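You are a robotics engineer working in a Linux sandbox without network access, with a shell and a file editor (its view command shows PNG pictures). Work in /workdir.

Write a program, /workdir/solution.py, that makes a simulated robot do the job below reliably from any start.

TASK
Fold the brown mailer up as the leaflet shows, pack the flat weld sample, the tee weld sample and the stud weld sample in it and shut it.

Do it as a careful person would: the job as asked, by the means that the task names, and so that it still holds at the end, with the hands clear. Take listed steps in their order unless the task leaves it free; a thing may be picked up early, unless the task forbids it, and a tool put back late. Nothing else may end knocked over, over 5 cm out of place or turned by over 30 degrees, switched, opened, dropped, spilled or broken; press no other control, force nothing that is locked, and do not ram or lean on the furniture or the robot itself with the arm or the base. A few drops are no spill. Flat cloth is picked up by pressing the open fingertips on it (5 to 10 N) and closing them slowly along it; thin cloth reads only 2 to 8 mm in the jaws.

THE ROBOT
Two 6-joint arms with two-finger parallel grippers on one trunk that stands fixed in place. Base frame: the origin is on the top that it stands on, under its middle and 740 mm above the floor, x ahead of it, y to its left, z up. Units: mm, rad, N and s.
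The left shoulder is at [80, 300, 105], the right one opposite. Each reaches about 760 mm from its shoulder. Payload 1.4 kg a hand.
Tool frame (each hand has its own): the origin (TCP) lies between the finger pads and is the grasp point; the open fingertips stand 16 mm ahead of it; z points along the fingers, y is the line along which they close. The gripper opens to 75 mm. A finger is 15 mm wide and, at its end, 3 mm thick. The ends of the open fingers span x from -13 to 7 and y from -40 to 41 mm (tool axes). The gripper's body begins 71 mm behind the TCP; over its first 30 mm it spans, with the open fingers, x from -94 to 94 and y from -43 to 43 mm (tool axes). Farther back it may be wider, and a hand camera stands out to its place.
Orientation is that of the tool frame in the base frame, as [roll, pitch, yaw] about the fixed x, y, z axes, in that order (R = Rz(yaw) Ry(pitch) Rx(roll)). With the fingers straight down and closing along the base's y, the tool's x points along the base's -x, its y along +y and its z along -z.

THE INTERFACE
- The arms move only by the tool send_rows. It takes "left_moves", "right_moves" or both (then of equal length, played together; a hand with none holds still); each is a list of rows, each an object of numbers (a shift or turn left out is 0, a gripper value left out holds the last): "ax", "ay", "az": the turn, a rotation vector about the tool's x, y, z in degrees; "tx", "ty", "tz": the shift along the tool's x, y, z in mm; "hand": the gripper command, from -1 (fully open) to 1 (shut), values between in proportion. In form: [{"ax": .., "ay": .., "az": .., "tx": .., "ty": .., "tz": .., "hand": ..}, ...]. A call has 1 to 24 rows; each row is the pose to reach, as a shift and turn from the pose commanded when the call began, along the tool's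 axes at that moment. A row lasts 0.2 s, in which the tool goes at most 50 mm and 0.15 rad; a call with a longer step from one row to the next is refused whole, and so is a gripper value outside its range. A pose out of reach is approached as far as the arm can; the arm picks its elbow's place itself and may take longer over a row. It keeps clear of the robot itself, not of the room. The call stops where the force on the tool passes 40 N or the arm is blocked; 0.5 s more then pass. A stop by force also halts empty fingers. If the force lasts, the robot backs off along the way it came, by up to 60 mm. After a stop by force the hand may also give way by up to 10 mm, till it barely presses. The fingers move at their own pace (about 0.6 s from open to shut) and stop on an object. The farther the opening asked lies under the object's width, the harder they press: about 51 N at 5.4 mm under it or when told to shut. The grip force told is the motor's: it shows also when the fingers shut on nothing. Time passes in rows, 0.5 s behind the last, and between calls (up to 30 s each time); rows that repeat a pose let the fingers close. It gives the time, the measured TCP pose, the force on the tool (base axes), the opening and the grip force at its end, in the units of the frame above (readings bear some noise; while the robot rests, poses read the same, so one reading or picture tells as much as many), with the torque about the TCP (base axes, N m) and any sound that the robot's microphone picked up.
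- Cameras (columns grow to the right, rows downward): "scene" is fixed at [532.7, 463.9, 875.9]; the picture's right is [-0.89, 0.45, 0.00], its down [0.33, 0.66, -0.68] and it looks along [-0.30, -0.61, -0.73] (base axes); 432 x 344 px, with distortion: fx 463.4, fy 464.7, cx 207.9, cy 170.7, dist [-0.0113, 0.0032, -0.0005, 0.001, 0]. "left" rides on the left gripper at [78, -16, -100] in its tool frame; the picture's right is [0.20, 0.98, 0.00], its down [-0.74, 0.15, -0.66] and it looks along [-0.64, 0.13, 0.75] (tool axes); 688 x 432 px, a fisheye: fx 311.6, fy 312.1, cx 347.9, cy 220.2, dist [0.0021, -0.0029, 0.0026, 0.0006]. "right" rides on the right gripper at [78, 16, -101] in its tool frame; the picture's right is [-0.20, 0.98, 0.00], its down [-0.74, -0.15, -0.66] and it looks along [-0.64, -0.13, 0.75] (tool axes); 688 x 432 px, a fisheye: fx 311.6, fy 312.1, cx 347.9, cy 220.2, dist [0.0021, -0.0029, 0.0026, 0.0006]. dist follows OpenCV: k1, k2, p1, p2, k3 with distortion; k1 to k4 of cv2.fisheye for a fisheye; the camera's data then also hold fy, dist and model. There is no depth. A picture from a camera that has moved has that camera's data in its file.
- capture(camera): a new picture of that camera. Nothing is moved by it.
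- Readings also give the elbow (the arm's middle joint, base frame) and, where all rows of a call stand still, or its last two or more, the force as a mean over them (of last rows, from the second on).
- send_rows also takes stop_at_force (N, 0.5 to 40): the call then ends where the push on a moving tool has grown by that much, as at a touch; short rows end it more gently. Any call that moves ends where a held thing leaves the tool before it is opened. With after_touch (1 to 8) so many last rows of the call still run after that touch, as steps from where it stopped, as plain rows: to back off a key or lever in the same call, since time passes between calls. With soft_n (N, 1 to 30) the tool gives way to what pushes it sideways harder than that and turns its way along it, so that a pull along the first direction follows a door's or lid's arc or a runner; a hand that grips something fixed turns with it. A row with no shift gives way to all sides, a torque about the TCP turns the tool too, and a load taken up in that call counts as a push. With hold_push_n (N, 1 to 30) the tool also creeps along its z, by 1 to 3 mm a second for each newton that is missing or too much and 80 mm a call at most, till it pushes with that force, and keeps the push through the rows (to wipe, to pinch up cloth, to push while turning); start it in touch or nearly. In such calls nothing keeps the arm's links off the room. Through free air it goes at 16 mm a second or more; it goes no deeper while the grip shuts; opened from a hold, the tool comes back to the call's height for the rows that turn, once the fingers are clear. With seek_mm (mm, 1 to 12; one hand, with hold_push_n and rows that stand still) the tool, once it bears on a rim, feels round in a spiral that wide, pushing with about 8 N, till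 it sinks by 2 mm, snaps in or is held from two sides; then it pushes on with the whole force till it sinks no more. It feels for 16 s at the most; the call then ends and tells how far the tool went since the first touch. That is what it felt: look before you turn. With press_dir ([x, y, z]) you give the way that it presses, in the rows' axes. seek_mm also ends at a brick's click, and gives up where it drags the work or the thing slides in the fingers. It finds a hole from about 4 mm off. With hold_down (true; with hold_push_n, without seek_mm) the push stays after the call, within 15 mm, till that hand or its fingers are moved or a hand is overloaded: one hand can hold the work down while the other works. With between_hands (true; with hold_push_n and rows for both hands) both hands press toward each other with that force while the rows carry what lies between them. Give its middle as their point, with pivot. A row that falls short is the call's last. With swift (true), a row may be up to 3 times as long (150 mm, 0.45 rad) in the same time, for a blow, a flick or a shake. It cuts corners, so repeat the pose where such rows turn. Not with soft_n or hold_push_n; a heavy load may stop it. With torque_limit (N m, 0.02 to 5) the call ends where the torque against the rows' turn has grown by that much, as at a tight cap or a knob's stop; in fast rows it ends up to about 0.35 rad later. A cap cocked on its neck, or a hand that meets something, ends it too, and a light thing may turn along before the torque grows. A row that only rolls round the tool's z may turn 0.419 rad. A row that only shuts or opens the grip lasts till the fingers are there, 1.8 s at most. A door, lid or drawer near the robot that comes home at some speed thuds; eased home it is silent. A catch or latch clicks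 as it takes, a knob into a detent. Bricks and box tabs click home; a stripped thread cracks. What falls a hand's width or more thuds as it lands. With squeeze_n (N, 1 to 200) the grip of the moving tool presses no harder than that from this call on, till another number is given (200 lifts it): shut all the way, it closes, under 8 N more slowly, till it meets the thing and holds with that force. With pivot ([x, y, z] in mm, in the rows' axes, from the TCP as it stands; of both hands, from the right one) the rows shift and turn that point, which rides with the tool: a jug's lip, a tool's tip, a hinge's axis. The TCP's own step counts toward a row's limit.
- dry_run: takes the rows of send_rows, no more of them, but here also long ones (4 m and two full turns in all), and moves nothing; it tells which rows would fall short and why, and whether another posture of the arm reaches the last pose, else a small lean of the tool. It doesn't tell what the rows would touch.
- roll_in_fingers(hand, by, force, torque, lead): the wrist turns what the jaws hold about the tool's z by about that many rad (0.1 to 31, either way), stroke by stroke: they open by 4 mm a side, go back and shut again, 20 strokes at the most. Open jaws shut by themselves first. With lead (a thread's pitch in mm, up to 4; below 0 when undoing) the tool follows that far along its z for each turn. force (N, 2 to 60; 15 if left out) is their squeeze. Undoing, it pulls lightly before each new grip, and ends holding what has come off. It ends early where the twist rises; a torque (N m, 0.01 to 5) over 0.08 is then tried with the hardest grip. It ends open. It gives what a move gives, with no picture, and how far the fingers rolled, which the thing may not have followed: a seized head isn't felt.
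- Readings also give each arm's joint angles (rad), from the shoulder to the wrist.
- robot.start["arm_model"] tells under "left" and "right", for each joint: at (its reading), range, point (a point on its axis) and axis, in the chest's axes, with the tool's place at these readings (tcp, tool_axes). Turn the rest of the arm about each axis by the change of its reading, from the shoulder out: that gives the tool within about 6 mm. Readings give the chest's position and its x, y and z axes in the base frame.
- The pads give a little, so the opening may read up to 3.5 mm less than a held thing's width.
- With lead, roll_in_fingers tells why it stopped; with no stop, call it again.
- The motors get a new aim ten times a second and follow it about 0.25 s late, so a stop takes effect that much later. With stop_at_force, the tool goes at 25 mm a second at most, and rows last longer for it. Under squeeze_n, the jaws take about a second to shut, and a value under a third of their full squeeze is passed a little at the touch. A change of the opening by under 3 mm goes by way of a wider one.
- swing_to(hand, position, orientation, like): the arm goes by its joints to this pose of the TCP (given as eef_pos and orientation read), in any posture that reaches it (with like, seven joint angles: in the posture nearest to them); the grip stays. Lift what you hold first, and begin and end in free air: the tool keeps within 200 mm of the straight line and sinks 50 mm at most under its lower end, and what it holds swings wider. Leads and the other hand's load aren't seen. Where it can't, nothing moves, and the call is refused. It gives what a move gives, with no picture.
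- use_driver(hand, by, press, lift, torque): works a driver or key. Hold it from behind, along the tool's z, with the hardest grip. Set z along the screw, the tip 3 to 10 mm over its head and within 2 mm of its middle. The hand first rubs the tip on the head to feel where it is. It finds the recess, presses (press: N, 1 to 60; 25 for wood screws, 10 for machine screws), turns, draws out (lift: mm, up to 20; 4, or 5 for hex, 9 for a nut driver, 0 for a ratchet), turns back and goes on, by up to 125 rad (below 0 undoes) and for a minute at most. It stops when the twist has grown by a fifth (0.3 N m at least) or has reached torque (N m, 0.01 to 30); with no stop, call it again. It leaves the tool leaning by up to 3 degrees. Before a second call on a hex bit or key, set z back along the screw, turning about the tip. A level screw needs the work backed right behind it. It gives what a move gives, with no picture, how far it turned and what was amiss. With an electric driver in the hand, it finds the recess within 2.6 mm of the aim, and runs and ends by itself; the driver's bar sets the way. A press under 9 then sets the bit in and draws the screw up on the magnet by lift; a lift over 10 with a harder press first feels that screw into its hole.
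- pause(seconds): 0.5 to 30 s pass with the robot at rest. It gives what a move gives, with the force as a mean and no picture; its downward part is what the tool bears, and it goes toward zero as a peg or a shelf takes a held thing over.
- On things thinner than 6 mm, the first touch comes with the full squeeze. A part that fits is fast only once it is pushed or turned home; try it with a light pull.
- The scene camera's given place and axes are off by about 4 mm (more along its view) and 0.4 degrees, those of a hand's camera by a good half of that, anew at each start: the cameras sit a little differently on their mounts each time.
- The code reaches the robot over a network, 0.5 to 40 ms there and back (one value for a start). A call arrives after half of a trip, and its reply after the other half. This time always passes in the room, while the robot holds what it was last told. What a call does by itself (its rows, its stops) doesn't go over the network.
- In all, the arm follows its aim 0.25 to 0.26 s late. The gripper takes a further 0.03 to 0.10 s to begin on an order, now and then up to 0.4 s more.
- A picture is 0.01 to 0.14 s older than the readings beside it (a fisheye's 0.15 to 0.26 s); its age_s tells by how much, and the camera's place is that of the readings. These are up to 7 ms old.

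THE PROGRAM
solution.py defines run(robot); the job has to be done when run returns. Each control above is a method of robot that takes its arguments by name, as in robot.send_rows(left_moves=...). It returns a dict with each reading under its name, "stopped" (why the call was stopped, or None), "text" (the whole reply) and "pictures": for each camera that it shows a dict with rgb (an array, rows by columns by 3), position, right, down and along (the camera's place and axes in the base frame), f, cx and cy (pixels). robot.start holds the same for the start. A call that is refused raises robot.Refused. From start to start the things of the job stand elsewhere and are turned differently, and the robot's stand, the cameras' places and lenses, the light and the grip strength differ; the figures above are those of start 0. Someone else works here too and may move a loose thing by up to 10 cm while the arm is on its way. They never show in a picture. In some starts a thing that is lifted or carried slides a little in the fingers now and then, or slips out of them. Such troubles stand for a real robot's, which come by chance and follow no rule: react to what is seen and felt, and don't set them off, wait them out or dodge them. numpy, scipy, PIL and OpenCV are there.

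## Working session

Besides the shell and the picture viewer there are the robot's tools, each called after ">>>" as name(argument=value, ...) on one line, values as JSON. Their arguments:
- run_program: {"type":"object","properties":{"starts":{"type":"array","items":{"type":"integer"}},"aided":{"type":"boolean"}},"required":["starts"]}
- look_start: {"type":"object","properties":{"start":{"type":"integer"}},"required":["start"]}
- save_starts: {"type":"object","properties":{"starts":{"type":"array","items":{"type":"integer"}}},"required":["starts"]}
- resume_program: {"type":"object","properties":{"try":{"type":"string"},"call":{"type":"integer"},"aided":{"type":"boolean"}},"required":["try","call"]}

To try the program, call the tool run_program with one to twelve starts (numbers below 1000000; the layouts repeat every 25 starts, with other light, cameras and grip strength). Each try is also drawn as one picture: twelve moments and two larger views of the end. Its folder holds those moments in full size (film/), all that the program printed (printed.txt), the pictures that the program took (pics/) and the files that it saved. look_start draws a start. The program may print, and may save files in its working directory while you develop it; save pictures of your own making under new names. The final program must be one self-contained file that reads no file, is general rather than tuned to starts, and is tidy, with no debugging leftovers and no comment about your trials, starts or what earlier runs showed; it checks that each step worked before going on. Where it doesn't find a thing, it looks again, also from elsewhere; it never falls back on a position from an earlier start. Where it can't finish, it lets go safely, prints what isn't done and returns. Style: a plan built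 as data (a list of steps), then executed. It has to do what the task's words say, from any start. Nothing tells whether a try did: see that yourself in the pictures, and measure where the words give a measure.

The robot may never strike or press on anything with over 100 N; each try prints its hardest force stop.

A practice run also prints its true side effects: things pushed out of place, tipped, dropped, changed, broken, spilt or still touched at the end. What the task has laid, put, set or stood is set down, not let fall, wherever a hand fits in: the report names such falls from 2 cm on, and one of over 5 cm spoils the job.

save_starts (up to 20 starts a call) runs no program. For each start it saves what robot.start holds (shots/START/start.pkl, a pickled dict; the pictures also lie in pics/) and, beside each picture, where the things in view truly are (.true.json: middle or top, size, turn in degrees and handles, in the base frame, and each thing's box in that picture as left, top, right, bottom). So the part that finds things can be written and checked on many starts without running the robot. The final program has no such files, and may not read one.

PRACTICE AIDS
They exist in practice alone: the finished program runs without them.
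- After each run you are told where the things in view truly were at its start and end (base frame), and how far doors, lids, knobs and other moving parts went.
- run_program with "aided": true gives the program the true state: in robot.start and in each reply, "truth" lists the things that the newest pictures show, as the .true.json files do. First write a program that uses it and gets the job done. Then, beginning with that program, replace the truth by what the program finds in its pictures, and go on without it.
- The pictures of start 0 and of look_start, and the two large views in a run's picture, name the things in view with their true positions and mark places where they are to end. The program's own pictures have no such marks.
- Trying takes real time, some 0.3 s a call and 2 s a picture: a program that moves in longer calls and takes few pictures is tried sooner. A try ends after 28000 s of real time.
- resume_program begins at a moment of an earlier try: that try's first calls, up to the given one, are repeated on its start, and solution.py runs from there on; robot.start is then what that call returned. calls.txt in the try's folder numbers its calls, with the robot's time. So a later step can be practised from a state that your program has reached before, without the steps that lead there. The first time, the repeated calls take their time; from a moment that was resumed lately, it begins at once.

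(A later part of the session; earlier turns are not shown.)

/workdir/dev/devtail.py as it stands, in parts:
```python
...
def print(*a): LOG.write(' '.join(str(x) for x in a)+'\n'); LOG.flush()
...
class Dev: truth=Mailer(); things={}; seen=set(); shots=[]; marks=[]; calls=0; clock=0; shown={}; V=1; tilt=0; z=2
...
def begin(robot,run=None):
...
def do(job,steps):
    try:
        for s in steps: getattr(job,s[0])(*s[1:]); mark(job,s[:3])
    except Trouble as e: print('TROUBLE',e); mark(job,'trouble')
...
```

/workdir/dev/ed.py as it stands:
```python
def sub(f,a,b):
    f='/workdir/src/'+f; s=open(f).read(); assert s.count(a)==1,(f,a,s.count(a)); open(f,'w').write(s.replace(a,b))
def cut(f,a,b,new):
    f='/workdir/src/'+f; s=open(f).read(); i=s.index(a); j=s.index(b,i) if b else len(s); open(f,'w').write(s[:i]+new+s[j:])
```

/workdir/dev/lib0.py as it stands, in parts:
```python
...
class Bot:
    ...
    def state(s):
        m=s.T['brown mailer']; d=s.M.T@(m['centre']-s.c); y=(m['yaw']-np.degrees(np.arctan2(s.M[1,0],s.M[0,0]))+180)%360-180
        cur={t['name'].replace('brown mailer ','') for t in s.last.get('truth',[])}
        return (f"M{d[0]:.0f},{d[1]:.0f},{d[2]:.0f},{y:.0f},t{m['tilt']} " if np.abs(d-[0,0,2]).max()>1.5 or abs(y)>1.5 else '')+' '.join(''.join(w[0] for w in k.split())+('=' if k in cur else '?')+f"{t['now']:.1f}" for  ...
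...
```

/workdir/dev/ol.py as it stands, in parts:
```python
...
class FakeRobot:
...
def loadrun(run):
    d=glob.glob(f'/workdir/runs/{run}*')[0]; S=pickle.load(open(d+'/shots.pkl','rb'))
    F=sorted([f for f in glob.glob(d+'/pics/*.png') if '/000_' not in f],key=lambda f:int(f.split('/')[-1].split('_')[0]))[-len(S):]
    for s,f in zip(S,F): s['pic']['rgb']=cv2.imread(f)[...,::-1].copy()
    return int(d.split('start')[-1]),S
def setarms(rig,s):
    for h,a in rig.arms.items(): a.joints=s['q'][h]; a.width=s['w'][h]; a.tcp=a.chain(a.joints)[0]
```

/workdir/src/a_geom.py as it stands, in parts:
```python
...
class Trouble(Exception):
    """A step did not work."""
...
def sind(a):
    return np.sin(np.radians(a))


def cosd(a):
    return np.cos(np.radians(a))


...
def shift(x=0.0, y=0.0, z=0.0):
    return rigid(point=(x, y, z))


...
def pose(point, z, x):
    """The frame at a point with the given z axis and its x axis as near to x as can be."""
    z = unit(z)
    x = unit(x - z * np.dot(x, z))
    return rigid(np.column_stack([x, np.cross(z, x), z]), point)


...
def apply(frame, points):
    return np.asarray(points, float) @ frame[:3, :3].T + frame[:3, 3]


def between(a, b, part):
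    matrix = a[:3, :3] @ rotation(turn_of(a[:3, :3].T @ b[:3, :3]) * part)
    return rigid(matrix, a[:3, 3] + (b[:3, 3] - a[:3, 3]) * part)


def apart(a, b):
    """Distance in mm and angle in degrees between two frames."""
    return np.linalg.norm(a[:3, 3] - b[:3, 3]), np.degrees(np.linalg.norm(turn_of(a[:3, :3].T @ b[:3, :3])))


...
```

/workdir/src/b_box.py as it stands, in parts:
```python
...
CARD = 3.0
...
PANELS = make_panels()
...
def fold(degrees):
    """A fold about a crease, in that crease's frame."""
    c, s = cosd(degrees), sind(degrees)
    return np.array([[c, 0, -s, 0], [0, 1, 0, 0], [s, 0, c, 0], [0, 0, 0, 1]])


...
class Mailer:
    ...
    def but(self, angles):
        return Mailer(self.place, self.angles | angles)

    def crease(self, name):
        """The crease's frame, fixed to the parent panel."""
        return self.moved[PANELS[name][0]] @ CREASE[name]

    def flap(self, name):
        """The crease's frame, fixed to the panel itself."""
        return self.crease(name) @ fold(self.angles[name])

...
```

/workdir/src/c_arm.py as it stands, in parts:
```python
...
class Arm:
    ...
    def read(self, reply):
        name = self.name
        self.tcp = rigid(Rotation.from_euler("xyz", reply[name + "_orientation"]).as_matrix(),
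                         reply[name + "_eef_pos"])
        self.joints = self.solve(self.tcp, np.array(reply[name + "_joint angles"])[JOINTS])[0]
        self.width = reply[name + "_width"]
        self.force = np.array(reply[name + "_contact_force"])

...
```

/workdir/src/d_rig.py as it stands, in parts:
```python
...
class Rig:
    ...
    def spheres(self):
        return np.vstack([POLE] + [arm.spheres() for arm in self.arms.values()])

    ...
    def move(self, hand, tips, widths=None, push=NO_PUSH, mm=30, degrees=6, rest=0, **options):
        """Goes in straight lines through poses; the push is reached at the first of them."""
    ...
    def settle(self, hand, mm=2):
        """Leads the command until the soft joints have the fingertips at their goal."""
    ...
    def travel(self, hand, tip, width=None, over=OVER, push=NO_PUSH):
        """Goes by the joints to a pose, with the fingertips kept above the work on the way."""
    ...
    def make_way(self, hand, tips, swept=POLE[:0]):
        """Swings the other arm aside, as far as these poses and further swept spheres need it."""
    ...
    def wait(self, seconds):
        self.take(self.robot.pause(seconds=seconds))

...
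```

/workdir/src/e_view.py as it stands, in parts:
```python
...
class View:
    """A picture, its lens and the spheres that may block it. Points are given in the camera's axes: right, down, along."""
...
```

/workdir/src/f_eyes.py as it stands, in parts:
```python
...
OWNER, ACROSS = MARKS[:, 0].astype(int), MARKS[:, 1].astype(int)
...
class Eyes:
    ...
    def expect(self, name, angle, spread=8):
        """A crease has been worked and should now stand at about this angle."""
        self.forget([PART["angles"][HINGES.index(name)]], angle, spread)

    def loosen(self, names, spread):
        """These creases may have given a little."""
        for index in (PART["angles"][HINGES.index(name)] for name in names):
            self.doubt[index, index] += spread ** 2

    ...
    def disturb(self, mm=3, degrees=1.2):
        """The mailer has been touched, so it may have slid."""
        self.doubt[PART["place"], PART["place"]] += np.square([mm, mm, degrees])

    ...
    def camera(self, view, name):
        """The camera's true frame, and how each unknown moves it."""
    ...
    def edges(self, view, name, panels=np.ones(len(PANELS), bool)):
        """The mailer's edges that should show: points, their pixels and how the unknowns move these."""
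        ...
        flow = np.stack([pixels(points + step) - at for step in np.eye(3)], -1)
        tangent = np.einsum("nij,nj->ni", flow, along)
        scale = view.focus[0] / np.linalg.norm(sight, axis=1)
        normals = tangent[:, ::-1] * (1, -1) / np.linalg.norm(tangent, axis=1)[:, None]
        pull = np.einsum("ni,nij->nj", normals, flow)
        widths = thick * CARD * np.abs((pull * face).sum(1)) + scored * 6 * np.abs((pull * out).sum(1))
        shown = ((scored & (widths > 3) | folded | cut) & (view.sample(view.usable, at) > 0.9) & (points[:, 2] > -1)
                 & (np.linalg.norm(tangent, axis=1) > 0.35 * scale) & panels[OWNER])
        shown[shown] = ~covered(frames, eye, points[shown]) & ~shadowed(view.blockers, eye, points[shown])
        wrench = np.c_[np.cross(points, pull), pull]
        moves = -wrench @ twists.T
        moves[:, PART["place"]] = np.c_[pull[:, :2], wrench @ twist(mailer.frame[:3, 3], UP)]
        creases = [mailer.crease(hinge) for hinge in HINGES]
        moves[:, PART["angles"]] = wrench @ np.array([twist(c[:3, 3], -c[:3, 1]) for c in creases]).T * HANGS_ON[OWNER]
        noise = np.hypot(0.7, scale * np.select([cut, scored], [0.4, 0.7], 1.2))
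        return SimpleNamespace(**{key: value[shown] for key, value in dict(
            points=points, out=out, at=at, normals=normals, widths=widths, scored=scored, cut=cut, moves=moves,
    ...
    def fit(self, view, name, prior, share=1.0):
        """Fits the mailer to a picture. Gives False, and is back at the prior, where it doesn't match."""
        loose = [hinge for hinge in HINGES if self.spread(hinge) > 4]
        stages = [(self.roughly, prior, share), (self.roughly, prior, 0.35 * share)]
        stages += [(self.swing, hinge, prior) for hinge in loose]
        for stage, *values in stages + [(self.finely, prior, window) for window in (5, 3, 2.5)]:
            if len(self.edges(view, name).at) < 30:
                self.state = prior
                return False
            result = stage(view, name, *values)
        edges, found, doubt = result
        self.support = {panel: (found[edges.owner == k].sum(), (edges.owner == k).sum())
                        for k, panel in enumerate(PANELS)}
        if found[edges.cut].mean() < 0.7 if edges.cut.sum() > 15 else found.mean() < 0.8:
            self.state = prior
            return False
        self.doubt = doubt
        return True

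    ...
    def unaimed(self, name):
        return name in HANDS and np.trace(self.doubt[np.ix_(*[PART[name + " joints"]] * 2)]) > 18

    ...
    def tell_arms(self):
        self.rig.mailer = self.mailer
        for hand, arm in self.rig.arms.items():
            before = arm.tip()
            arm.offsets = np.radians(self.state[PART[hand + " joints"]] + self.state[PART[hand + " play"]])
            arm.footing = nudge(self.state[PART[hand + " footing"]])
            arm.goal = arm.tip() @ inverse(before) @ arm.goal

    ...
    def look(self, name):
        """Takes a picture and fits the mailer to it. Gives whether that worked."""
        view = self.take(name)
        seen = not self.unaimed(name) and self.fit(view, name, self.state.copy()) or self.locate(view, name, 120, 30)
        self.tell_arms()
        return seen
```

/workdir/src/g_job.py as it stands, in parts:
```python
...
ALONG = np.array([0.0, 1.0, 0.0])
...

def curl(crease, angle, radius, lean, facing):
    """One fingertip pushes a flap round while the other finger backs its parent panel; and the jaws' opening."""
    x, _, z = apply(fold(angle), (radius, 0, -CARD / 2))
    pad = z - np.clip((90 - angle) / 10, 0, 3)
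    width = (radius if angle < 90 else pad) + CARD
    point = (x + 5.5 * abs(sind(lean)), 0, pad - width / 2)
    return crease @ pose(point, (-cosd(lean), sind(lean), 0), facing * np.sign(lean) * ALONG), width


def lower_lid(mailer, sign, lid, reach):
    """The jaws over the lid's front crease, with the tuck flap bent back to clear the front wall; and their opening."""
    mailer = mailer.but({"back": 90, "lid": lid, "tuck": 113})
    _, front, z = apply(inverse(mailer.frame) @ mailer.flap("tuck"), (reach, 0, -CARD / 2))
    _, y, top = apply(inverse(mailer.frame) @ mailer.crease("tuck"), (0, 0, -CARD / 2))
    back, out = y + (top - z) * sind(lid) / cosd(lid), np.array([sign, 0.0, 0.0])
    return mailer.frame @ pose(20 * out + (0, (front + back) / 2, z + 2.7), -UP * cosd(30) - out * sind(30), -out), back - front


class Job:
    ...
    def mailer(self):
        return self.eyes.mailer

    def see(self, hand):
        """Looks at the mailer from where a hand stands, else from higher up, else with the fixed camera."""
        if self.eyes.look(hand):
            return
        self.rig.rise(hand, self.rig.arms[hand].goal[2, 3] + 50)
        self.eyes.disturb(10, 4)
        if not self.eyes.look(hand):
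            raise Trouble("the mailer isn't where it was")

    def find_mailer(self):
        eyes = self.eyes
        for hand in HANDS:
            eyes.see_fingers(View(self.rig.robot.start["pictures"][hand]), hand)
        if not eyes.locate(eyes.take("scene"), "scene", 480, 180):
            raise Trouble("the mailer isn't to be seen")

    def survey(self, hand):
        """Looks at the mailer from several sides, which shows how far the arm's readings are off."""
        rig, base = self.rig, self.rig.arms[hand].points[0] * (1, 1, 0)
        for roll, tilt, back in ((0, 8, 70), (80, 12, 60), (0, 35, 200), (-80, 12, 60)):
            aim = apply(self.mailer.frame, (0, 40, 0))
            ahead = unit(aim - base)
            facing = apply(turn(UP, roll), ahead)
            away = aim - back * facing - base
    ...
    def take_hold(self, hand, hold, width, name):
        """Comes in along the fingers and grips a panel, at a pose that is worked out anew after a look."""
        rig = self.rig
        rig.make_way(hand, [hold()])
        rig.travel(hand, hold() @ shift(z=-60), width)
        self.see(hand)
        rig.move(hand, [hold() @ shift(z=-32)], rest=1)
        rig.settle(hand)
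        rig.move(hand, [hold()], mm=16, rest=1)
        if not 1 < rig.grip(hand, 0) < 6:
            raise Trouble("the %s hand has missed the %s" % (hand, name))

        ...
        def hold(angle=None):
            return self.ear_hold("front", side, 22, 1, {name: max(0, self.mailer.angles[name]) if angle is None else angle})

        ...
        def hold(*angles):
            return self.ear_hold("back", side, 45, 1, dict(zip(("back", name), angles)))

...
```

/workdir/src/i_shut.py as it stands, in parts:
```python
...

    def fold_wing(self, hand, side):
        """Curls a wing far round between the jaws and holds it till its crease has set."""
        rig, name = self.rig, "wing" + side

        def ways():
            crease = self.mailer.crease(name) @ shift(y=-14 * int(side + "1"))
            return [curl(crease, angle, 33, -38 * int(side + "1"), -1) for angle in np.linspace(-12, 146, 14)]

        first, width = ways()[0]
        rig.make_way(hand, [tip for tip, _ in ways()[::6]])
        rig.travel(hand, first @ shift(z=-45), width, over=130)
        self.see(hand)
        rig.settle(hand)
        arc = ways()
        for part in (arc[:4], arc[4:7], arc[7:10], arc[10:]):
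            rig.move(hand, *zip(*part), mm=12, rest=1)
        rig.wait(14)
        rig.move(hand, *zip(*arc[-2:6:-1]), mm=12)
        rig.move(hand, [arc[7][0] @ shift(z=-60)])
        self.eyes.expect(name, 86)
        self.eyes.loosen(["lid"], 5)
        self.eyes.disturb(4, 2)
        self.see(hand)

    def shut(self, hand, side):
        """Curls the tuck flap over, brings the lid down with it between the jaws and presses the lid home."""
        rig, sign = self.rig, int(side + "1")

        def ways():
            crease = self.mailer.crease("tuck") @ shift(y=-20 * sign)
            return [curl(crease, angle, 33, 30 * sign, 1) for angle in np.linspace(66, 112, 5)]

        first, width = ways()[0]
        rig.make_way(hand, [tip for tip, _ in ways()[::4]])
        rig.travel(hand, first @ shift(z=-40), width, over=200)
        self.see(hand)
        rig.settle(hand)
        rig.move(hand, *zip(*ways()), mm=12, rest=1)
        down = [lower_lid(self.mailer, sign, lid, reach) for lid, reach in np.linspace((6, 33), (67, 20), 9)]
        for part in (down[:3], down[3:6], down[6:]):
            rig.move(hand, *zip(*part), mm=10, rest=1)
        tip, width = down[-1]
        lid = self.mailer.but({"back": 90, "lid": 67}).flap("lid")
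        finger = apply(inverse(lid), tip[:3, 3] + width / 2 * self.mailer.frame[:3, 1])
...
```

View /tmp/m.png

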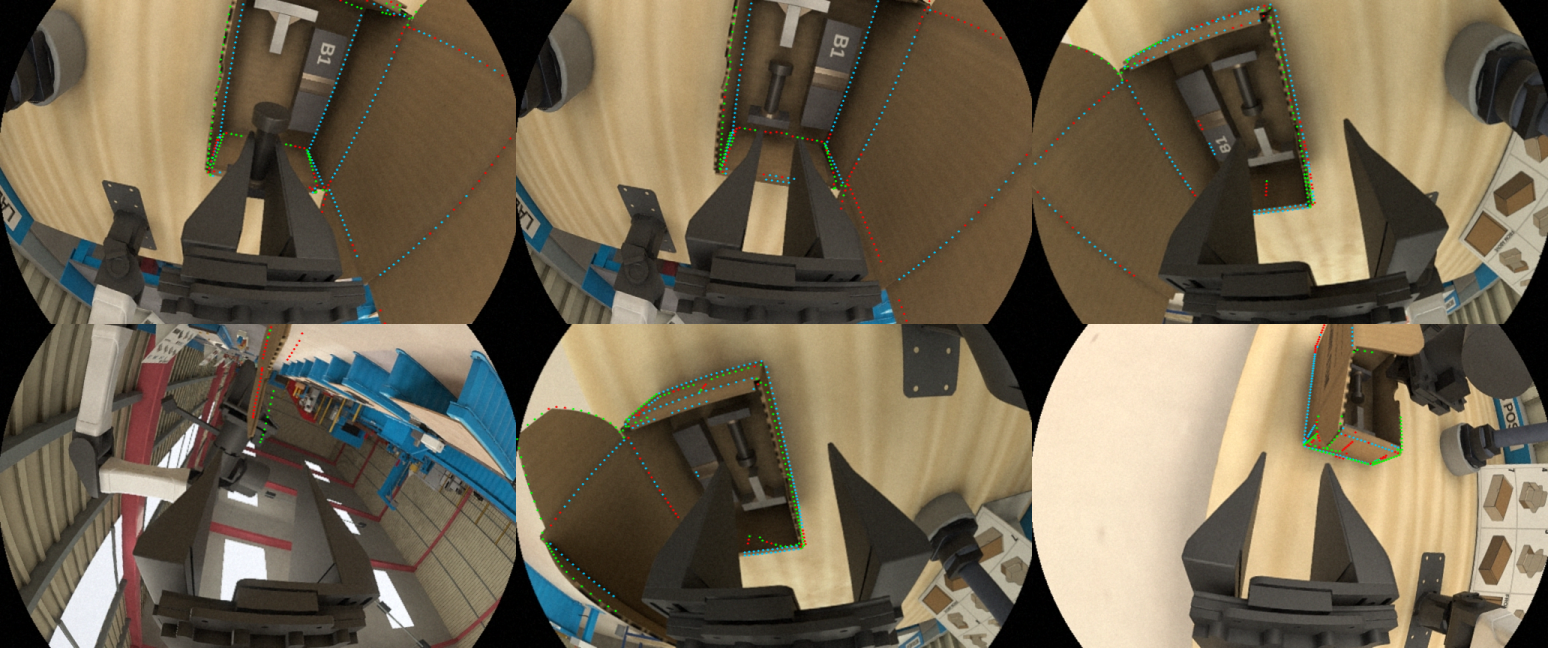

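```bash
cd /workdir; python3 - <<'E'
exec(open('dev/ed.py').read())
sub('f_eyes.py','''        shown[shown] = ~covered''','''        for side in "+-":
            if mailer.angles["top" + side] + mailer.angles["inner" + side] > 150:
                shown &= ~np.isin(OWNER, [list(PANELS).index(wall + " ear" + side) for wall in ("front", "back")])
                shown &= ~(cut & (OWNER == list(PANELS).index("inner" + side)))
        shown[shown] = ~covered''')
sub('f_eyes.py','''        if found[edges.cut].mean() < 0.7 if edges.cut.sum() > 15 else found.mean() < 0.8:''','''        if np.average(found, weights=1 + 2 * edges.cut) < 0.66:''')
cut('g_job.py','    def see(self','    def find_mailer','''    def see(self, hand):
        """Looks at the mailer from where a hand stands, else from farther back and with the fixed camera."""
        rig, eyes, here = self.rig, self.eyes, self.rig.arms[hand].goal
        if eyes.look(hand):
            return
        rig.move(hand, [here @ shift(z=-45)], push=rig.push[hand], rest=1)
        eyes.disturb(8, 4)
        eyes.loosen([name for name, angle in self.mailer.angles.items() if angle > 10 or name == "lid"], 4.1)
        if not (eyes.look(hand) or eyes.look("scene") and eyes.look(hand)):
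            raise Trouble("the mailer isn't where it was")

    def approach(self, hand, where, width=None, **options):
        """Goes to a pose near the mailer and looks, until the pose that follows from the look is at hand."""
        rig = self.rig
        for _ in range(3):
            rig.travel(hand, where(), width, **options)
            self.see(hand)
            mm, degrees = apart(rig.arms[hand].goal, where())
            if mm < 25 and degrees < 12:
                return
        rig.travel(hand, where(), width, **options)

''')
sub('g_job.py','''        rig.travel(hand, hold() @ shift(z=-60), width)
        self.see(hand)
''','''        self.approach(hand, lambda: hold() @ shift(z=-60), width)
''')
sub('i_shut.py','''        first, width = ways()[0]
        rig.make_way(hand, [tip for tip, _ in ways()[::6]])
        rig.travel(hand, first @ shift(z=-45), width, over=130)
        self.see(hand)
        rig.settle(hand)
''','''        rig.make_way(hand, [tip for tip, _ in ways()[::6]])
        self.approach(hand, lambda: ways()[0][0] @ shift(z=-50), ways()[0][1], over=130)
        rig.move(hand, [ways()[0][0] @ shift(z=-36)], rest=1)
        rig.settle(hand)
''')
sub('i_shut.py','np.linspace(-12, 146, 14)','np.linspace(-16, 146, 14)')
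sub('i_shut.py','''        first, width = ways()[0]
        rig.make_way(hand, [tip for tip, _ in ways()[::4]])
        rig.travel(hand, first @ shift(z=-40), width, over=200)
        self.see(hand)
''','''        rig.make_way(hand, [tip for tip, _ in ways()[::4]])
        self.approach(hand, lambda: ways()[0][0] @ shift(z=-40), ways()[0][1], over=200)
''')
E
cat > /tmp/s4.py <<'E'
exec(open('/workdir/dev/ol.py').read())
for run in sys.argv[1:]:
  st,S=loadrun(run); job=Job(FakeRobot(st)); e=job.eyes; rig=job.rig; out=[]
  for s in S:
    setarms(rig,s); e.state,e.doubt=[x.copy() for x in s['prior']]; e.tell_arms(); v=View(s['pic'],rig.spheres()); cam=s['cam']; e.support={}
    if e.unaimed(cam): continue
    ok=e.fit(v,cam,e.state.copy()); n=np.sum(list(e.support.values()) or [(0,1)],0); d=e.mailer.place-s['truth'][0]
    out.append('%d:%s%d%%/%d(%d)'%(s['call'],'' if ok else 'F',100*n[0]/n[1],n[1],np.hypot(*d[:2])))
  print(run,*out)
E
time python3 /tmp/s4.py 052 049 050
cat > /tmp/e1.py <<'E'
def run(robot):
    job=begin(robot,'052_start15'); Dev.V=2
    job.eyes.expect('top-',81,1); job.eyes.expect('inner-',99,1); job.eyes.expect('top+',82,1); job.eyes.expect('inner+',97,1)
    do(job,[('fold_wing','left','-'),('unpin','right'),('hold_front','left',(268,0,270)),('fold_wing','right','+'),('unpin','left'),('drag',(240,0,290)),('shut','right','+')])
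E
dev/mk2 < /tmp/e1.py; dev/fake2 15 052 662
```

```text
052 539:F0%/1(3) 551:76%/241(2) 560:F58%/229(10) 564:F0%/1(3) 576:82%/240(2) 583:89%/223(2) 588:F0%/1(2) 600:76%/220(2) 604:82%/250(3) 616:F60%/212(1) 619:83%/256(2) 623:76%/247(1) 626:86%/293(1) 638:92%/38(2) 649:83%/190(3) 653:89%/258(1) 656:92%/267(0) 666:87%/139(1) 669:92%/163(2) 680:82%/141(3) 683:80%/110(3)
049 412:92%/125(2) 439:F56%/172(13) 448:70%/351(2) 461:75%/337(2) 478:73%/149(0) 513:75%/145(6) 523:84%/298(2)
050 537:86%/215(0) 544:F46%/267(26) 547:73%/246(8)
671 ('fold_wing', 'left', '-') t=1153 pics=2 {'gap': 46, 'pole': 211, 'table': 72, 'short': 0}
674 ('unpin', 'right') t=1155 pics=2 {'gap': 75, 'pole': 136, 'table': 68, 'short': 0}
# route l 28 rows margin 6, 0.5s
684 ('hold_front', 'left', (268, 0, 270)) t=1173 pics=3 {'gap': 112, 'pole': 100, 'table': 65, 'short': 0}
693 ('fold_wing', 'right', '+') t=1201 pics=5 {'gap': 43, 'pole': 211, 'table': 72, 'short': 0}
696 ('unpin', 'left') t=1204 pics=5 {'gap': 76, 'pole': 138, 'table': 67, 'short': 0}
# route r 27 rows margin 6, 0.2s
707 ('drag', (240, 0, 290)) t=1222 pics=6 {'gap': 113, 'pole': 93, 'table': 72, 'short': 0}
719 ('shut', 'right', '+') t=1257 pics=8 {'gap': 166, 'pole': 88, 'table': 62, 'short': 0}
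real	0m6.148s
user	0m11.194s
sys	0m0.140s
```

>>> resume_program(try="052_start15", call=662, aided=true)

```text
start 15: the program ran to its end; ended at 1292 s after 84 calls; force stops 0; side effects: none; picture: runs/053_start15/film.png
truly, at the start (base frame, mm): brown mailer middle [292.0, 229.0, 2.0], turned 105.0 degrees; flat weld sample middle [313.0, 585.0, 9.0], turned 17.0 degrees; brown mailer inside top [288.0, 228.0, 3.0], turned 105.0 degrees; tee weld sample middle [203.0, 625.0, 9.0], turned -74.0 degrees; stud weld sample middle [-4.0, 506.0, 11.0], turned -16.0 degrees; brown mailer front wall middle [371.0, 251.0, 2.0], turned to 0.0 degrees (shut 90.0, open 0.0); brown mailer right front ear middle [342.0, 354.0, 2.0], turned to -0.0 degrees (shut 90.0, open 0.0); brown mailer right outer wall middle [261.0, 344.0, 2.0], turned to -0.0 degrees (shut 90.0, open 0.0); brown mailer left front ear middle [398.0, 147.0, 2.0], turned to -0.0 degrees (shut 90.0, open 0.0); brown mailer right wall top middle [252.0, 377.0, 2.0], turned to -0.0 degrees (shut 90.0, open 0.0); brown mailer right inner wall middle [243.0, 408.0, 2.0], turned to -0.0 degrees (shut 90.0, open 0.0); brown mailer left outer wall middle [324.0, 114.0, 2.0], turned to -0.0 degrees (shut 90.0, open 0.0); brown mailer back wall middle [213.0, 207.0, 2.0], turned to -0.0 degrees (shut 90.0, open 0.0); brown mailer right back ear middle [186.0, 312.0, 2.0], turned to 0.0 degrees (shut 90.0, open 0.0); brown mailer left wall top middle [333.0, 82.0, 2.0], turned to -0.0 degrees (shut 90.0, open 0.0); brown mailer left back ear middle [243.0, 104.0, 2.0], turned to 0.0 degrees (shut 90.0, open 0.0)
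truly, at the end (base frame, mm): brown mailer middle [243.0, -2.0, 1.0], turned -69.0 degrees; flat weld sample middle [269.0, 5.0, 12.0], turned -66.0 degrees; brown mailer inside top [247.0, -1.0, 3.0], turned -69.0 degrees; tee weld sample middle [214.0, 27.0, 12.0], turned -157.0 degrees; stud weld sample middle [239.0, -34.0, 13.0], turned 110.0 degrees; brown mailer tuck flap middle [213.0, -14.0, 134.0], turned to 75.6 degrees (shut 90.0, open 0.0); brown mailer right lid wing middle [297.0, -88.0, 103.0], turned to 2.9 degrees (shut 90.0, open 0.0); brown mailer lid middle [263.0, 5.0, 103.0], turned to 33.9 degrees (shut 90.0, open 0.0); brown mailer right wall top middle [273.0, -82.0, 62.0], turned to 94.6 degrees (shut 90.0, open 0.0); brown mailer right inner wall middle [271.0, -79.0, 32.0], turned to 84.7 degrees (shut 90.0, open 0.0); brown mailer right outer wall middle [274.0, -85.0, 32.0], turned to 89.6 degrees (shut 90.0, open 0.0); brown mailer front wall middle [194.0, -21.0, 32.0], turned to 88.9 degrees (shut 90.0, open 0.0); brown mailer left lid wing middle [219.0, 72.0, 91.0], turned to 86.6 degrees (shut 90.0, open 0.0); brown mailer back wall middle [291.0, 15.0, 32.0], turned to 91.2 degrees (shut 90.0, open 0.0); brown mailer left wall top middle [213.0, 77.0, 62.0], turned to 91.0 degrees (shut 90.0, open 0.0); brown mailer left inner wall middle [214.0, 74.0, 33.0], turned to 88.3 degrees (shut 90.0, open 0.0)
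truly, parts that move: brown mailer front wall turns from 90 (shut) to 0 (open) degrees: 0 at the start, 0 to 91.2 on the way, 88.9 at the end; brown mailer right front ear turns from 90 (shut) to 0 (open) degrees: -0 at the start, -0 to -0 on the way, -0 at the end; brown mailer right outer wall turns from 90 (shut) to 0 (open) degrees: -0 at the start, -0 to 89.6 on the way, 89.6 at the end; brown mailer left front ear turns from 90 (shut) to 0 (open) degrees: -0 at the start, -0 to 89.5 on the way, 89.4 at the end; brown mailer right wall top turns from 90 (shut) to 0 (open) degrees: -0 at the start, -0 to 94.6 on the way, 94.6 at the end; brown mailer right inner wall turns from 90 (shut) to 0 (open) degrees: -0 at the start, -0 to 98.7 on the way, 84.7 at the end; brown mailer left outer wall turns from 90 (shut) to 0 (open) degrees: -0 at the start, -0 to 89.6 on the way, 89.6 at the end; brown mailer back wall turns from 90 (shut) to 0 (open) degrees: -0 at the start, -0 to 91.3 on the way, 91.2 at the end
```

```bash
cd /workdir; dev/s 150
```

```text
--- 053_start15
663 l -154,102,131 e -7,-4,1 F -1,-1,1 w36.0 
665 look l 124/140 d -1,2,0 front:87/90 
666 l -141,101,123 e -6,-3,2 F 1,-2,1 w36.0 
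667 l -141,101,123 e -2,-1,2 F 0,-4,1 w36.0 
668 l -141,101,123 e 0,0,1 F -1,0,1 w36.0 
669 l -113,76,104 e -1,1,-1 F -5,7,-1 w36.0 lid=4 wing-=10 
670 l -100,60,107 e -1,1,-1 F -4,7,-2 w36.0 lid=7 wing-=44 
671 l -80,51,108 e -1,0,-1 F -3,4,-2 w36.0 wing-=92 
672 l -55,58,107 e -2,-3,0 F -4,-4,0 w20.5 lid=1 wing-=144 
674 l -94,55,108 e 0,0,1 F 3,-4,0 w35.6 lid=-1 wing-=84 
675 l -141,61,144 e 1,8,0 F 2,-4,0 w35.6 
677 look l 134/157 d -1,3,-1 front:87/90 
== 677 ('fold_wing', 'left', '-') t=1158
678 r 47,-53,41 e 0,0,1 F 3,-2,-2 w2.6 
679 r 48,-51,41 e 0,0,0 F 4,-2,-1 w30.4 
680 r 48,-51,96 e -4,2,-3 F -2,1,-2 w30.4 
== 680 ('unpin', 'right') t=1161
681 r 48,-51,130 e -2,2,-1 F 3,-1,-3 w30.4 
682 r 318,68,140 e 0,-2,1 F 1,2,3 w30.4 
# route l 28 rows margin 4, 0.6s
684 l -49,-52,90 e -7,-5,3 F -3,-3,-2 w59.7 
686 look l 189/211 d 0,1,1 front:85/90 tuck:78/75 
687 l -48,-57,40 e -6,-1,4 F -1,0,2 w41.6 
688 l -49,-54,40 e -5,0,3 F 0,2,-1 w3.0 M265,-4,-90 
689 l -49,-50,40 e -6,-2,3 F -5,-4,0 w3.0 
690 l -50,-49,40 e -6,-2,3 F -6,-5,0 w2.6 
691 l -51,-49,40 e -4,-2,3 F 8,0,2 w2.6 
692 l -55,-51,44 e 1,-1,-1 F 7,2,10 w2.6 
== 692 ('hold_front', 'left', (268, 0, 270)) t=1184
693 r 151,104,132 e 2,-3,-2 F 1,0,3 w36.6 
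695 look r 135/148 d -1,1,0 front:86/90 
696 r 139,101,124 e 1,-2,-2 F 3,6,-1 w36.6 
697 r 139,101,124 e 0,0,0 F -1,-4,-1 w36.6 
698 r 111,76,104 e 2,3,-1 F 3,5,-2 w36.3 wing+=9 
699 r 98,60,107 e 1,5,-1 F 4,7,-1 w36.3 wing+=13 
700 r 81,54,108 e 1,8,0 F 5,8,2 w36.3 M262,0,-90 lid=8 wing+=15 
701 r 56,62,107 e 1,1,2 F 2,-4,0 w22.1 lid=6 
703 r 95,60,107 e -1,6,2 F -3,-4,-1 w36.0 M260,0,-90 lid=4 wing+=8 
704 r 142,66,144 e -1,8,2 F -2,-4,-1 w36.3 back=91 lid=2 wing+=6 
706 look r 142/185 d -1,0,0 front:87/91 back:81/91 lid:7/2 tuck:78/75 wing+:88/6 
== 706 ('fold_wing', 'right', '+') t=1216
707 l -53,-46,44 e -3,-4,0 F 3,0,-4 w2.6 back=82 
708 l -53,-46,44 e -4,-2,1 F 4,1,-1 w29.4 
709 l -52,-46,99 e 2,1,-1 F 1,0,-2 w29.4 
== 709 ('unpin', 'left') t=1219
710 l -52,-46,130 e 1,1,2 F -4,-4,-2 w29.4 
711 l -324,69,140 e -5,-6,6 F 0,0,2 w29.4 
# route r 28 rows margin -5, 0.3s
713 r 26,-52,90 e 4,-4,1 F 5,-2,-2 w60.1 
715 look r 212/232 d -1,0,0 front:86/91 lid:6/1 wing+:82/6 
716 r 24,-56,40 e 1,-2,4 F 1,1,3 w42.2 
717 r 25,-54,40 e 0,1,3 F 4,-2,0 w3.0 
718 r 25,-51,40 e 1,-1,3 F 7,-4,0 w3.0 
719 r 25,-51,40 e 1,0,3 F -4,0,3 w2.6 
720 r 24,-54,40 e 0,0,2 F -3,3,5 w2.6 M245,-3,-74 
721 r 24,-54,40 e 2,-1,1 F -4,5,1 w49.8 
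722 r 24,-54,90 e -2,3,-2 F -1,0,-2 w49.8 
== 722 ('drag', (240, 0, 290)) t=1243
723 r 24,-54,200 e 1,0,-2 F -1,1,2 w49.8 
725 r 36,59,214 e 2,-1,-1 F -1,0,1 w36.0 
727 look r 87/94 d 1,1,0 front:86/89 back:79/82 lid:5/1 tuck:78/75 wing+:83/6 
728 r 36,59,214 e 1,0,0 F 0,-6,-4 w36.0 
729 r 19,58,154 e 0,-4,2 F 1,1,1 w34.3 tuck=111 
730 r 19,10,138 e -4,3,6 F 1,5,5 w32.7 back=91 lid=15 
731 r 20,-7,114 e -7,7,11 F 2,4,7 w38.0 M242,-3,-75 lid=26 tuck=118 top-=83 
732 r 20,-11,84 e -10,12,18 F 2,-3,12 w50.5 M241,-3,-72 lid=31 tuck=126 wing+=11 wing-=86 top-=91 inner-=88 
733 r 18,-28,66 e -8,12,15 F 6,-1,11 w70.0 M243,-2,-69 lid=57 tuck=102 wing+=0 top+=94 inner+=85 wing-=88 
734 r 18,-28,66 e -6,11,12 F -1,1,18 w70.0 
736 r 18,-28,74 e -7,10,10 F 0,2,1 w70.0 tuck=99 
737 r 18,-28,130 e -3,3,1 F 2,0,-3 w69.6 lid=34 tuck=76 wing+=3 
739 look r FAILED 55/174 d 3,0,-5 front:86/89 back:79/91 lid:90/34 tuck:90/76 wing+:90/3 top+:82/95 inner+:97/85 wing-:90/87 top-:81/91 inner-:99/88 
740 r 41,-30,169 e 0,0,-1 F -1,1,-3 w69.6 
742 look r FAILED 43/188 d 3,0,-5 front:86/89 back:79/91 lid:90/34 tuck:90/76 wing+:90/3 top+:82/95 inner+:97/85 wing-:90/87 top-:81/91 inner-:99/88 
744 look s 62/78 d 0,1,-1 front:86/89 back:88/91 lid:90/34 tuck:90/76 wing+:90/3 top+:82/95 inner+:97/85 wing-:90/87 top-:81/91 inner-:99/88 
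746 look r FAILED 31/187 d 0,1,-1 front:86/89 back:88/91 lid:90/34 tuck:90/76 wing+:90/3 top+:82/95 inner+:97/85 wing-:90/87 top-:81/91 inner-:99/88 
TROUBLE the mailer isn't where it was
== 746 trouble t=1292
```

```bash
cd /workdir; python3 - <<'E'
exec(open('dev/ed.py').read())
cut('i_shut.py','    def fold_wing','    def shut','''    def fold_wing(self, hand, side):
        """Curls a wing far round between the jaws and holds it till its crease has set. The lid gives way to that."""
        rig, name, sign = self.rig, "wing" + side, int(side + "1")

        def at(angle, given=1):
            mailer = self.mailer.but({"back": 91, "lid": 5} if given else {})
            return curl(mailer.crease(name) @ shift(y=-13 * sign), angle, np.interp(angle, (60, 110), (38, 33)), -38 * sign, -1)

        rig.make_way(hand, [at(angle)[0] for angle in (0, 90, 146)])
        self.approach(hand, lambda: at(-16, 0)[0] @ shift(z=-50), at(0)[1], over=130)
        rig.move(hand, [at(-16, 0)[0] @ shift(z=-36)], rest=1)
        rig.settle(hand)
        rig.move(hand, [at(-16, 0)[0]], mm=15)
        for angles in ((0, 10, 20), (32, 44, 56), (68, 80, 90, 100)):
            push = 5 * self.mailer.but({name: angles[-1]}).flap(name)[:3, 2]
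            rig.move(hand, *zip(*map(at, angles)), push=push, mm=10, rest=1)
        rig.move(hand, *zip(*map(at, (112, 124, 136, 147))), mm=10, rest=1)
        rig.wait(14)
        rig.move(hand, *zip(*map(at, (130, 110, 90, 70))), mm=12)
        rig.move(hand, [at(70)[0] @ shift(z=-60)])
        self.eyes.expect(name, 60, 20)
        self.eyes.loosen(["lid", "back"], 4.1)
        self.eyes.disturb(4, 2)
        self.see(hand)

''')
E
cat > /tmp/e1.py <<'E'
def run(robot):
    job=begin(robot,'053_start15'); Dev.V=2
    do(job,[('fold_wing','right','+'),('unpin','left'),('drag',(240,0,290)),('shut','right','+')])
E
dev/mk2 < /tmp/e1.py; dev/fake2 15 053 692
```

```text
702 ('fold_wing', 'right', '+') t=1213 pics=2 {'gap': 18, 'pole': 211, 'table': 74, 'short': 0}
705 ('unpin', 'left') t=1216 pics=2 {'gap': 73, 'pole': 138, 'table': 70, 'short': 0}
# route r 28 rows margin 5, 0.7s
716 ('drag', (240, 0, 290)) t=1234 pics=3 {'gap': 81, 'pole': 93, 'table': 72, 'short': 0}
728 ('shut', 'right', '+') t=1270 pics=5 {'gap': 167, 'pole': 88, 'table': 62, 'short': 0}
```

>>> resume_program(try="053_start15", call=692, aided=true)

```text
start 15: the program ran to its end; ended at 1293 s after 52 calls; force stops 0; side effects: none; picture: runs/054_start15/film.png
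truly, at the start (base frame, mm): brown mailer middle [292.0, 229.0, 2.0], turned 105.0 degrees; flat weld sample middle [313.0, 585.0, 9.0], turned 17.0 degrees; brown mailer inside top [288.0, 228.0, 3.0], turned 105.0 degrees; tee weld sample middle [203.0, 625.0, 9.0], turned -74.0 degrees; stud weld sample middle [-4.0, 506.0, 11.0], turned -16.0 degrees; brown mailer front wall middle [371.0, 251.0, 2.0], turned to 0.0 degrees (shut 90.0, open 0.0); brown mailer right front ear middle [342.0, 354.0, 2.0], turned to -0.0 degrees (shut 90.0, open 0.0); brown mailer right outer wall middle [261.0, 344.0, 2.0], turned to -0.0 degrees (shut 90.0, open 0.0); brown mailer left front ear middle [398.0, 147.0, 2.0], turned to -0.0 degrees (shut 90.0, open 0.0); brown mailer right wall top middle [252.0, 377.0, 2.0], turned to -0.0 degrees (shut 90.0, open 0.0); brown mailer right inner wall middle [243.0, 408.0, 2.0], turned to -0.0 degrees (shut 90.0, open 0.0); brown mailer left outer wall middle [324.0, 114.0, 2.0], turned to -0.0 degrees (shut 90.0, open 0.0); brown mailer back wall middle [213.0, 207.0, 2.0], turned to -0.0 degrees (shut 90.0, open 0.0); brown mailer right back ear middle [186.0, 312.0, 2.0], turned to 0.0 degrees (shut 90.0, open 0.0); brown mailer left wall top middle [333.0, 82.0, 2.0], turned to -0.0 degrees (shut 90.0, open 0.0); brown mailer left back ear middle [243.0, 104.0, 2.0], turned to 0.0 degrees (shut 90.0, open 0.0)
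truly, at the end (base frame, mm): brown mailer middle [214.0, -7.0, 1.0], turned -71.0 degrees; flat weld sample middle [244.0, 1.0, 12.0], turned -66.0 degrees; brown mailer tuck flap middle [220.0, -5.0, 162.0], turned to 76.7 degrees (shut 90.0, open 0.0); brown mailer right lid wing middle [266.0, -84.0, 109.0], turned to 56.6 degrees (shut 90.0, open 0.0); brown mailer lid middle [254.0, 6.0, 112.0], turned to 8.5 degrees (shut 90.0, open 0.0); brown mailer right wall top middle [242.0, -88.0, 62.0], turned to 94.5 degrees (shut 90.0, open 0.0); brown mailer right outer wall middle [243.0, -91.0, 32.0], turned to 89.6 degrees (shut 90.0, open 0.0); brown mailer left lid wing middle [207.0, 74.0, 108.0], turned to 83.7 degrees (shut 90.0, open 0.0); brown mailer back wall middle [262.0, 9.0, 32.0], turned to 91.2 degrees (shut 90.0, open 0.0); brown mailer front wall middle [165.0, -24.0, 32.0], turned to 89.9 degrees (shut 90.0, open 0.0); brown mailer left wall top middle [186.0, 73.0, 63.0], turned to 80.7 degrees (shut 90.0, open 0.0); brown mailer left inner wall middle [187.0, 70.0, 34.0], turned to 98.5 degrees (shut 90.0, open 0.0); brown mailer left outer wall middle [185.0, 76.0, 32.0], turned to 89.6 degrees (shut 90.0, open 0.0); brown mailer left back ear middle [213.0, 82.0, 30.0], turned to 89.5 degrees (shut 90.0, open 0.0)
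truly, parts that move: brown mailer front wall turns from 90 (shut) to 0 (open) degrees: 0 at the start, 0 to 90.9 on the way, 89.9 at the end; brown mailer right front ear turns from 90 (shut) to 0 (open) degrees: -0 at the start, -0 to 89.4 on the way, 89.4 at the end; brown mailer right outer wall turns from 90 (shut) to 0 (open) degrees: -0 at the start, -0 to 89.6 on the way, 89.6 at the end; brown mailer left front ear turns from 90 (shut) to 0 (open) degrees: -0 at the start, -0 to -0 on the way, -0 at the end; brown mailer right wall top turns from 90 (shut) to 0 (open) degrees: -0 at the start, -0 to 94.6 on the way, 94.5 at the end; brown mailer right inner wall turns from 90 (shut) to 0 (open) degrees: -0 at the start, -0 to 96.2 on the way, 96.2 at the end; brown mailer left outer wall turns from 90 (shut) to 0 (open) degrees: -0 at the start, -0 to 89.6 on the way, 89.6 at the end; brown mailer back wall turns from 90 (shut) to 0 (open) degrees: -0 at the start, -0 to 91.3 on the way, 91.2 at the end
```

```bash
cd /workdir; dev/s 150
```

```text
--- 054_start15
693 r 155,108,132 e 2,-2,-2 F 0,-1,2 w41.6 
695 look r 136/143 d -1,0,0 front:86/90 
696 r 145,104,124 e 1,-2,-1 F 3,6,0 w41.6 
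697 r 145,104,124 e 0,0,-1 F 4,6,0 w41.6 
698 r 117,101,102 e 0,-1,-1 F 2,4,-1 w41.6 
699 r 117,57,109 e -2,-7,1 F 3,7,-1 w41.2 back=90 wing+=26 
700 r 103,38,107 e -3,-8,4 F 4,6,1 w41.2 lid=5 wing+=62 
701 r 81,28,106 e -2,1,7 F 8,1,3 w36.3 M265,1,-89 lid=3 wing+=92 
702 r 75,33,107 e 2,3,5 F 11,-2,3 w22.1 M262,15,-85 wing+=97 
704 r 115,28,106 e 0,2,0 F -3,-5,-1 w40.3 back=83 wing+=57 
705 r 162,20,143 e 2,6,-1 F -1,0,-3 w40.3 
707 look r 100/127 d 4,-4,-4 front:85/91 
== 707 ('fold_wing', 'right', '+') t=1218
708 l -42,-46,44 e -12,-5,2 F -4,-1,-8 w2.6 M262,13,-87 
709 l -42,-46,44 e -7,-2,2 F 1,1,-2 w29.4 lid=1 
710 l -42,-46,99 e -1,0,0 F 1,1,-2 w29.4 
== 710 ('unpin', 'left') t=1222
711 l -42,-46,130 e -1,0,3 F -5,-3,-4 w29.4 
712 l -307,83,140 e -5,-5,5 F 1,0,1 w29.4 
# route r 29 rows margin -2, 0.5s
714 r 25,-49,90 e 5,-4,-1 F 3,-2,-2 w60.1 
716 look r 219/236 d 1,0,-1 front:85/91 
717 r 25,-55,40 e 2,-3,3 F 1,1,3 w42.2 
718 r 26,-52,40 e 2,-1,1 F -6,3,5 w3.0 M259,13,-88 
719 r 26,-47,40 e 2,-3,1 F 7,-5,0 w3.0 
720 r 26,-47,40 e 3,-3,1 F 8,-5,-1 w2.6 
721 r 26,-51,40 e 1,-1,1 F -3,4,2 w2.6 M241,-1,-72 
722 r 26,-51,40 e 1,0,1 F -2,2,1 w50.5 
723 r 26,-51,90 e -3,3,-2 F 0,0,-2 w50.5 
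== 723 ('drag', (240, 0, 290)) t=1247
724 r 26,-51,200 e -2,-1,-1 F -1,1,0 w50.5 
726 r 37,72,214 e 1,0,-1 F 0,-7,-5 w36.3 
728 look r 158/169 d 1,0,1 front:86/90 
729 r 20,57,154 e 0,-4,2 F 0,5,4 w34.3 lid=3 tuck=110 
730 r 20,10,138 e -3,2,6 F 1,5,5 w32.3 back=91 lid=15 
731 r 22,0,114 e -8,9,10 F 0,5,6 w32.7 M231,-2,-75 lid=20 tuck=132 top+=86 flat@3,31,12/5/t0 tee@-37,-14,12/-87/t0 stud@29,-10,13/-179/t0 
732 r 22,-4,84 e -9,11,15 F 5,-3,10 w53.1 tuck=126 top+=95 
733 r 24,-15,66 e -9,16,18 F 8,-2,22 w71.9 M229,-2,-76 tuck=102 
734 r 24,-15,66 e -7,14,14 F 5,0,29 w71.9 
736 r 24,-15,74 e -9,18,14 F 5,-1,8 w71.0 
737 r 23,-2,130 e -3,5,1 F 0,1,-2 w70.3 M214,-7,-71 lid=10 tuck=77 
739 look r FAILED 39/219 d 28,6,-1 front:86/90 back:83/91 lid:90/11 tuck:90/77 wing+:90/57 top+:82/94 wing-:90/84 
740 r 45,-2,169 e 2,3,-1 F -1,0,-4 w70.3 
742 look r FAILED 34/192 d 28,6,-1 front:86/90 back:83/91 lid:90/8 tuck:90/77 wing+:90/57 top+:82/94 wing-:90/84 
744 look s FAILED 68/143 d 28,6,-1 front:86/90 back:83/91 lid:90/8 tuck:90/77 wing+:90/57 top+:82/94 wing-:90/84 
TROUBLE the mailer isn't where it was
== 744 trouble t=1293
```

```bash
cd /workdir; python3 - <<'E'
exec(open('dev/ed.py').read())
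cut('g_job.py','def curl(','def lower_lid','''def curl(crease, angle, radius, lean, facing, behind):
    """One fingertip pushes a flap round, the other is some way behind its parent panel; and the jaws' opening."""
    x, _, z = apply(fold(angle), (radius, 0, -CARD / 2))
    pad = z - np.clip((90 - angle) / 10, 0, 3)
    width = max(pad, 10) + CARD + behind
    point = (x + 5.5 * abs(sind(lean)), 0, pad - width / 2)
    return crease @ pose(point, (-cosd(lean), sind(lean), 0), facing * np.sign(lean) * ALONG), width


''')
sub('i_shut.py','''            mailer = self.mailer.but({"back": 91, "lid": 5} if given else {})
            return curl(mailer.crease(name) @ shift(y=-13 * sign), angle, np.interp(angle, (60, 110), (38, 33)), -38 * sign, -1)
''','''            given *= np.interp(angle, (45, 90), (1, 0.35))
            crease = between(self.mailer.crease(name), self.mailer.but({"back": 91, "lid": 5}).crease(name), given)
            return curl(crease @ shift(y=-13 * sign), angle, np.interp(angle, (50, 90), (38, 33)), -38 * sign, -1,
                        np.interp(angle, (120, 147), (22, 0)))
''')
sub('i_shut.py','push = 5 * self','push = 3.5 * self')
sub('i_shut.py','curl(crease, angle, 33, 30 * sign, 1)','curl(crease, angle, 33, 30 * sign, 1, np.interp(angle, (95, 112), (15, 0)))')
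E
cat > /tmp/e1.py <<'E'
def run(robot):
    job=begin(robot,'053_start15'); Dev.V=2
    do(job,[('fold_wing','right','+')])
    if job.mailer.angles['wing+']>72: do(job,[('unpin','left'),('drag',(240,0,290)),('shut','right','+')])
E
dev/mk2 < /tmp/e1.py; dev/fake2 15 053 692
```

```text
702 ('fold_wing', 'right', '+') t=1213 pics=2 {'gap': 47, 'pole': 211, 'table': 75, 'short': 0}
```

>>> resume_program(try="053_start15", call=692, aided=true)

```text
start 15: the program ran to its end; ended at 1293 s after 56 calls; force stops 0; side effects: none; picture: runs/055_start15/film.png
truly, at the start (base frame, mm): brown mailer middle [292.0, 229.0, 2.0], turned 105.0 degrees; flat weld sample middle [313.0, 585.0, 9.0], turned 17.0 degrees; brown mailer inside top [288.0, 228.0, 3.0], turned 105.0 degrees; tee weld sample middle [203.0, 625.0, 9.0], turned -74.0 degrees; stud weld sample middle [-4.0, 506.0, 11.0], turned -16.0 degrees; brown mailer front wall middle [371.0, 251.0, 2.0], turned to 0.0 degrees (shut 90.0, open 0.0); brown mailer right front ear middle [342.0, 354.0, 2.0], turned to -0.0 degrees (shut 90.0, open 0.0); brown mailer right outer wall middle [261.0, 344.0, 2.0], turned to -0.0 degrees (shut 90.0, open 0.0); brown mailer left front ear middle [398.0, 147.0, 2.0], turned to -0.0 degrees (shut 90.0, open 0.0); brown mailer right wall top middle [252.0, 377.0, 2.0], turned to -0.0 degrees (shut 90.0, open 0.0); brown mailer right inner wall middle [243.0, 408.0, 2.0], turned to -0.0 degrees (shut 90.0, open 0.0); brown mailer left outer wall middle [324.0, 114.0, 2.0], turned to -0.0 degrees (shut 90.0, open 0.0); brown mailer back wall middle [213.0, 207.0, 2.0], turned to -0.0 degrees (shut 90.0, open 0.0); brown mailer right back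 ear middle [186.0, 312.0, 2.0], turned to 0.0 degrees (shut 90.0, open 0.0); brown mailer left wall top middle [333.0, 82.0, 2.0], turned to -0.0 degrees (shut 90.0, open 0.0); brown mailer left back ear middle [243.0, 104.0, 2.0], turned to 0.0 degrees (shut 90.0, open 0.0)
truly, at the end (base frame, mm): brown mailer middle [219.0, -9.0, 1.0], turned -76.0 degrees; flat weld sample middle [246.0, -5.0, 12.0], turned -72.0 degrees; tee weld sample middle [194.0, 24.0, 12.0], turned -164.0 degrees; stud weld sample middle [212.0, -40.0, 13.0], turned 104.0 degrees; brown mailer tuck flap middle [223.0, -8.0, 162.0], turned to 74.5 degrees (shut 90.0, open 0.0); brown mailer right lid wing middle [257.0, -82.0, 107.0], turned to 83.3 degrees (shut 90.0, open 0.0); brown mailer lid middle [259.0, 1.0, 111.0], turned to 10.5 degrees (shut 90.0, open 0.0); brown mailer right wall top middle [239.0, -92.0, 63.0], turned to 82.3 degrees (shut 90.0, open 0.0); brown mailer right outer wall middle [240.0, -95.0, 32.0], turned to 89.6 degrees (shut 90.0, open 0.0); brown mailer left lid wing middle [218.0, 72.0, 107.0], turned to 83.8 degrees (shut 90.0, open 0.0); brown mailer back wall middle [269.0, 3.0, 32.0], turned to 90.9 degrees (shut 90.0, open 0.0); brown mailer front wall middle [169.0, -22.0, 32.0], turned to 89.1 degrees (shut 90.0, open 0.0); brown mailer left wall top middle [199.0, 74.0, 62.0], turned to 90.5 degrees (shut 90.0, open 0.0); brown mailer left inner wall middle [200.0, 70.0, 33.0], turned to 88.8 degrees (shut 90.0, open 0.0); brown mailer left outer wall middle [198.0, 77.0, 32.0], turned to 89.5 degrees (shut 90.0, open 0.0); brown mailer left back ear middle [226.0, 80.0, 30.0], turned to 89.5 degrees (shut 90.0, open 0.0)
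truly, parts that move: brown mailer front wall turns from 90 (shut) to 0 (open) degrees: 0 at the start, 0 to 90.1 on the way, 89.1 at the end; brown mailer right front ear turns from 90 (shut) to 0 (open) degrees: -0 at the start, -0 to 89.4 on the way, 89.4 at the end; brown mailer right outer wall turns from 90 (shut) to 0 (open) degrees: -0 at the start, -0 to 89.6 on the way, 89.6 at the end; brown mailer left front ear turns from 90 (shut) to 0 (open) degrees: -0 at the start, -0 to 89.5 on the way, 89.4 at the end; brown mailer right wall top turns from 90 (shut) to 0 (open) degrees: -0 at the start, -0 to 83.1 on the way, 82.3 at the end; brown mailer right inner wall turns from 90 (shut) to 0 (open) degrees: -0 at the start, -0 to 96.6 on the way, 96.6 at the end; brown mailer left outer wall turns from 90 (shut) to 0 (open) degrees: -0 at the start, -0 to 89.6 on the way, 89.5 at the end; brown mailer back wall turns from 90 (shut) to 0 (open) degrees: -0 at the start, -0 to 91.3 on the way, 90.9 at the end
```

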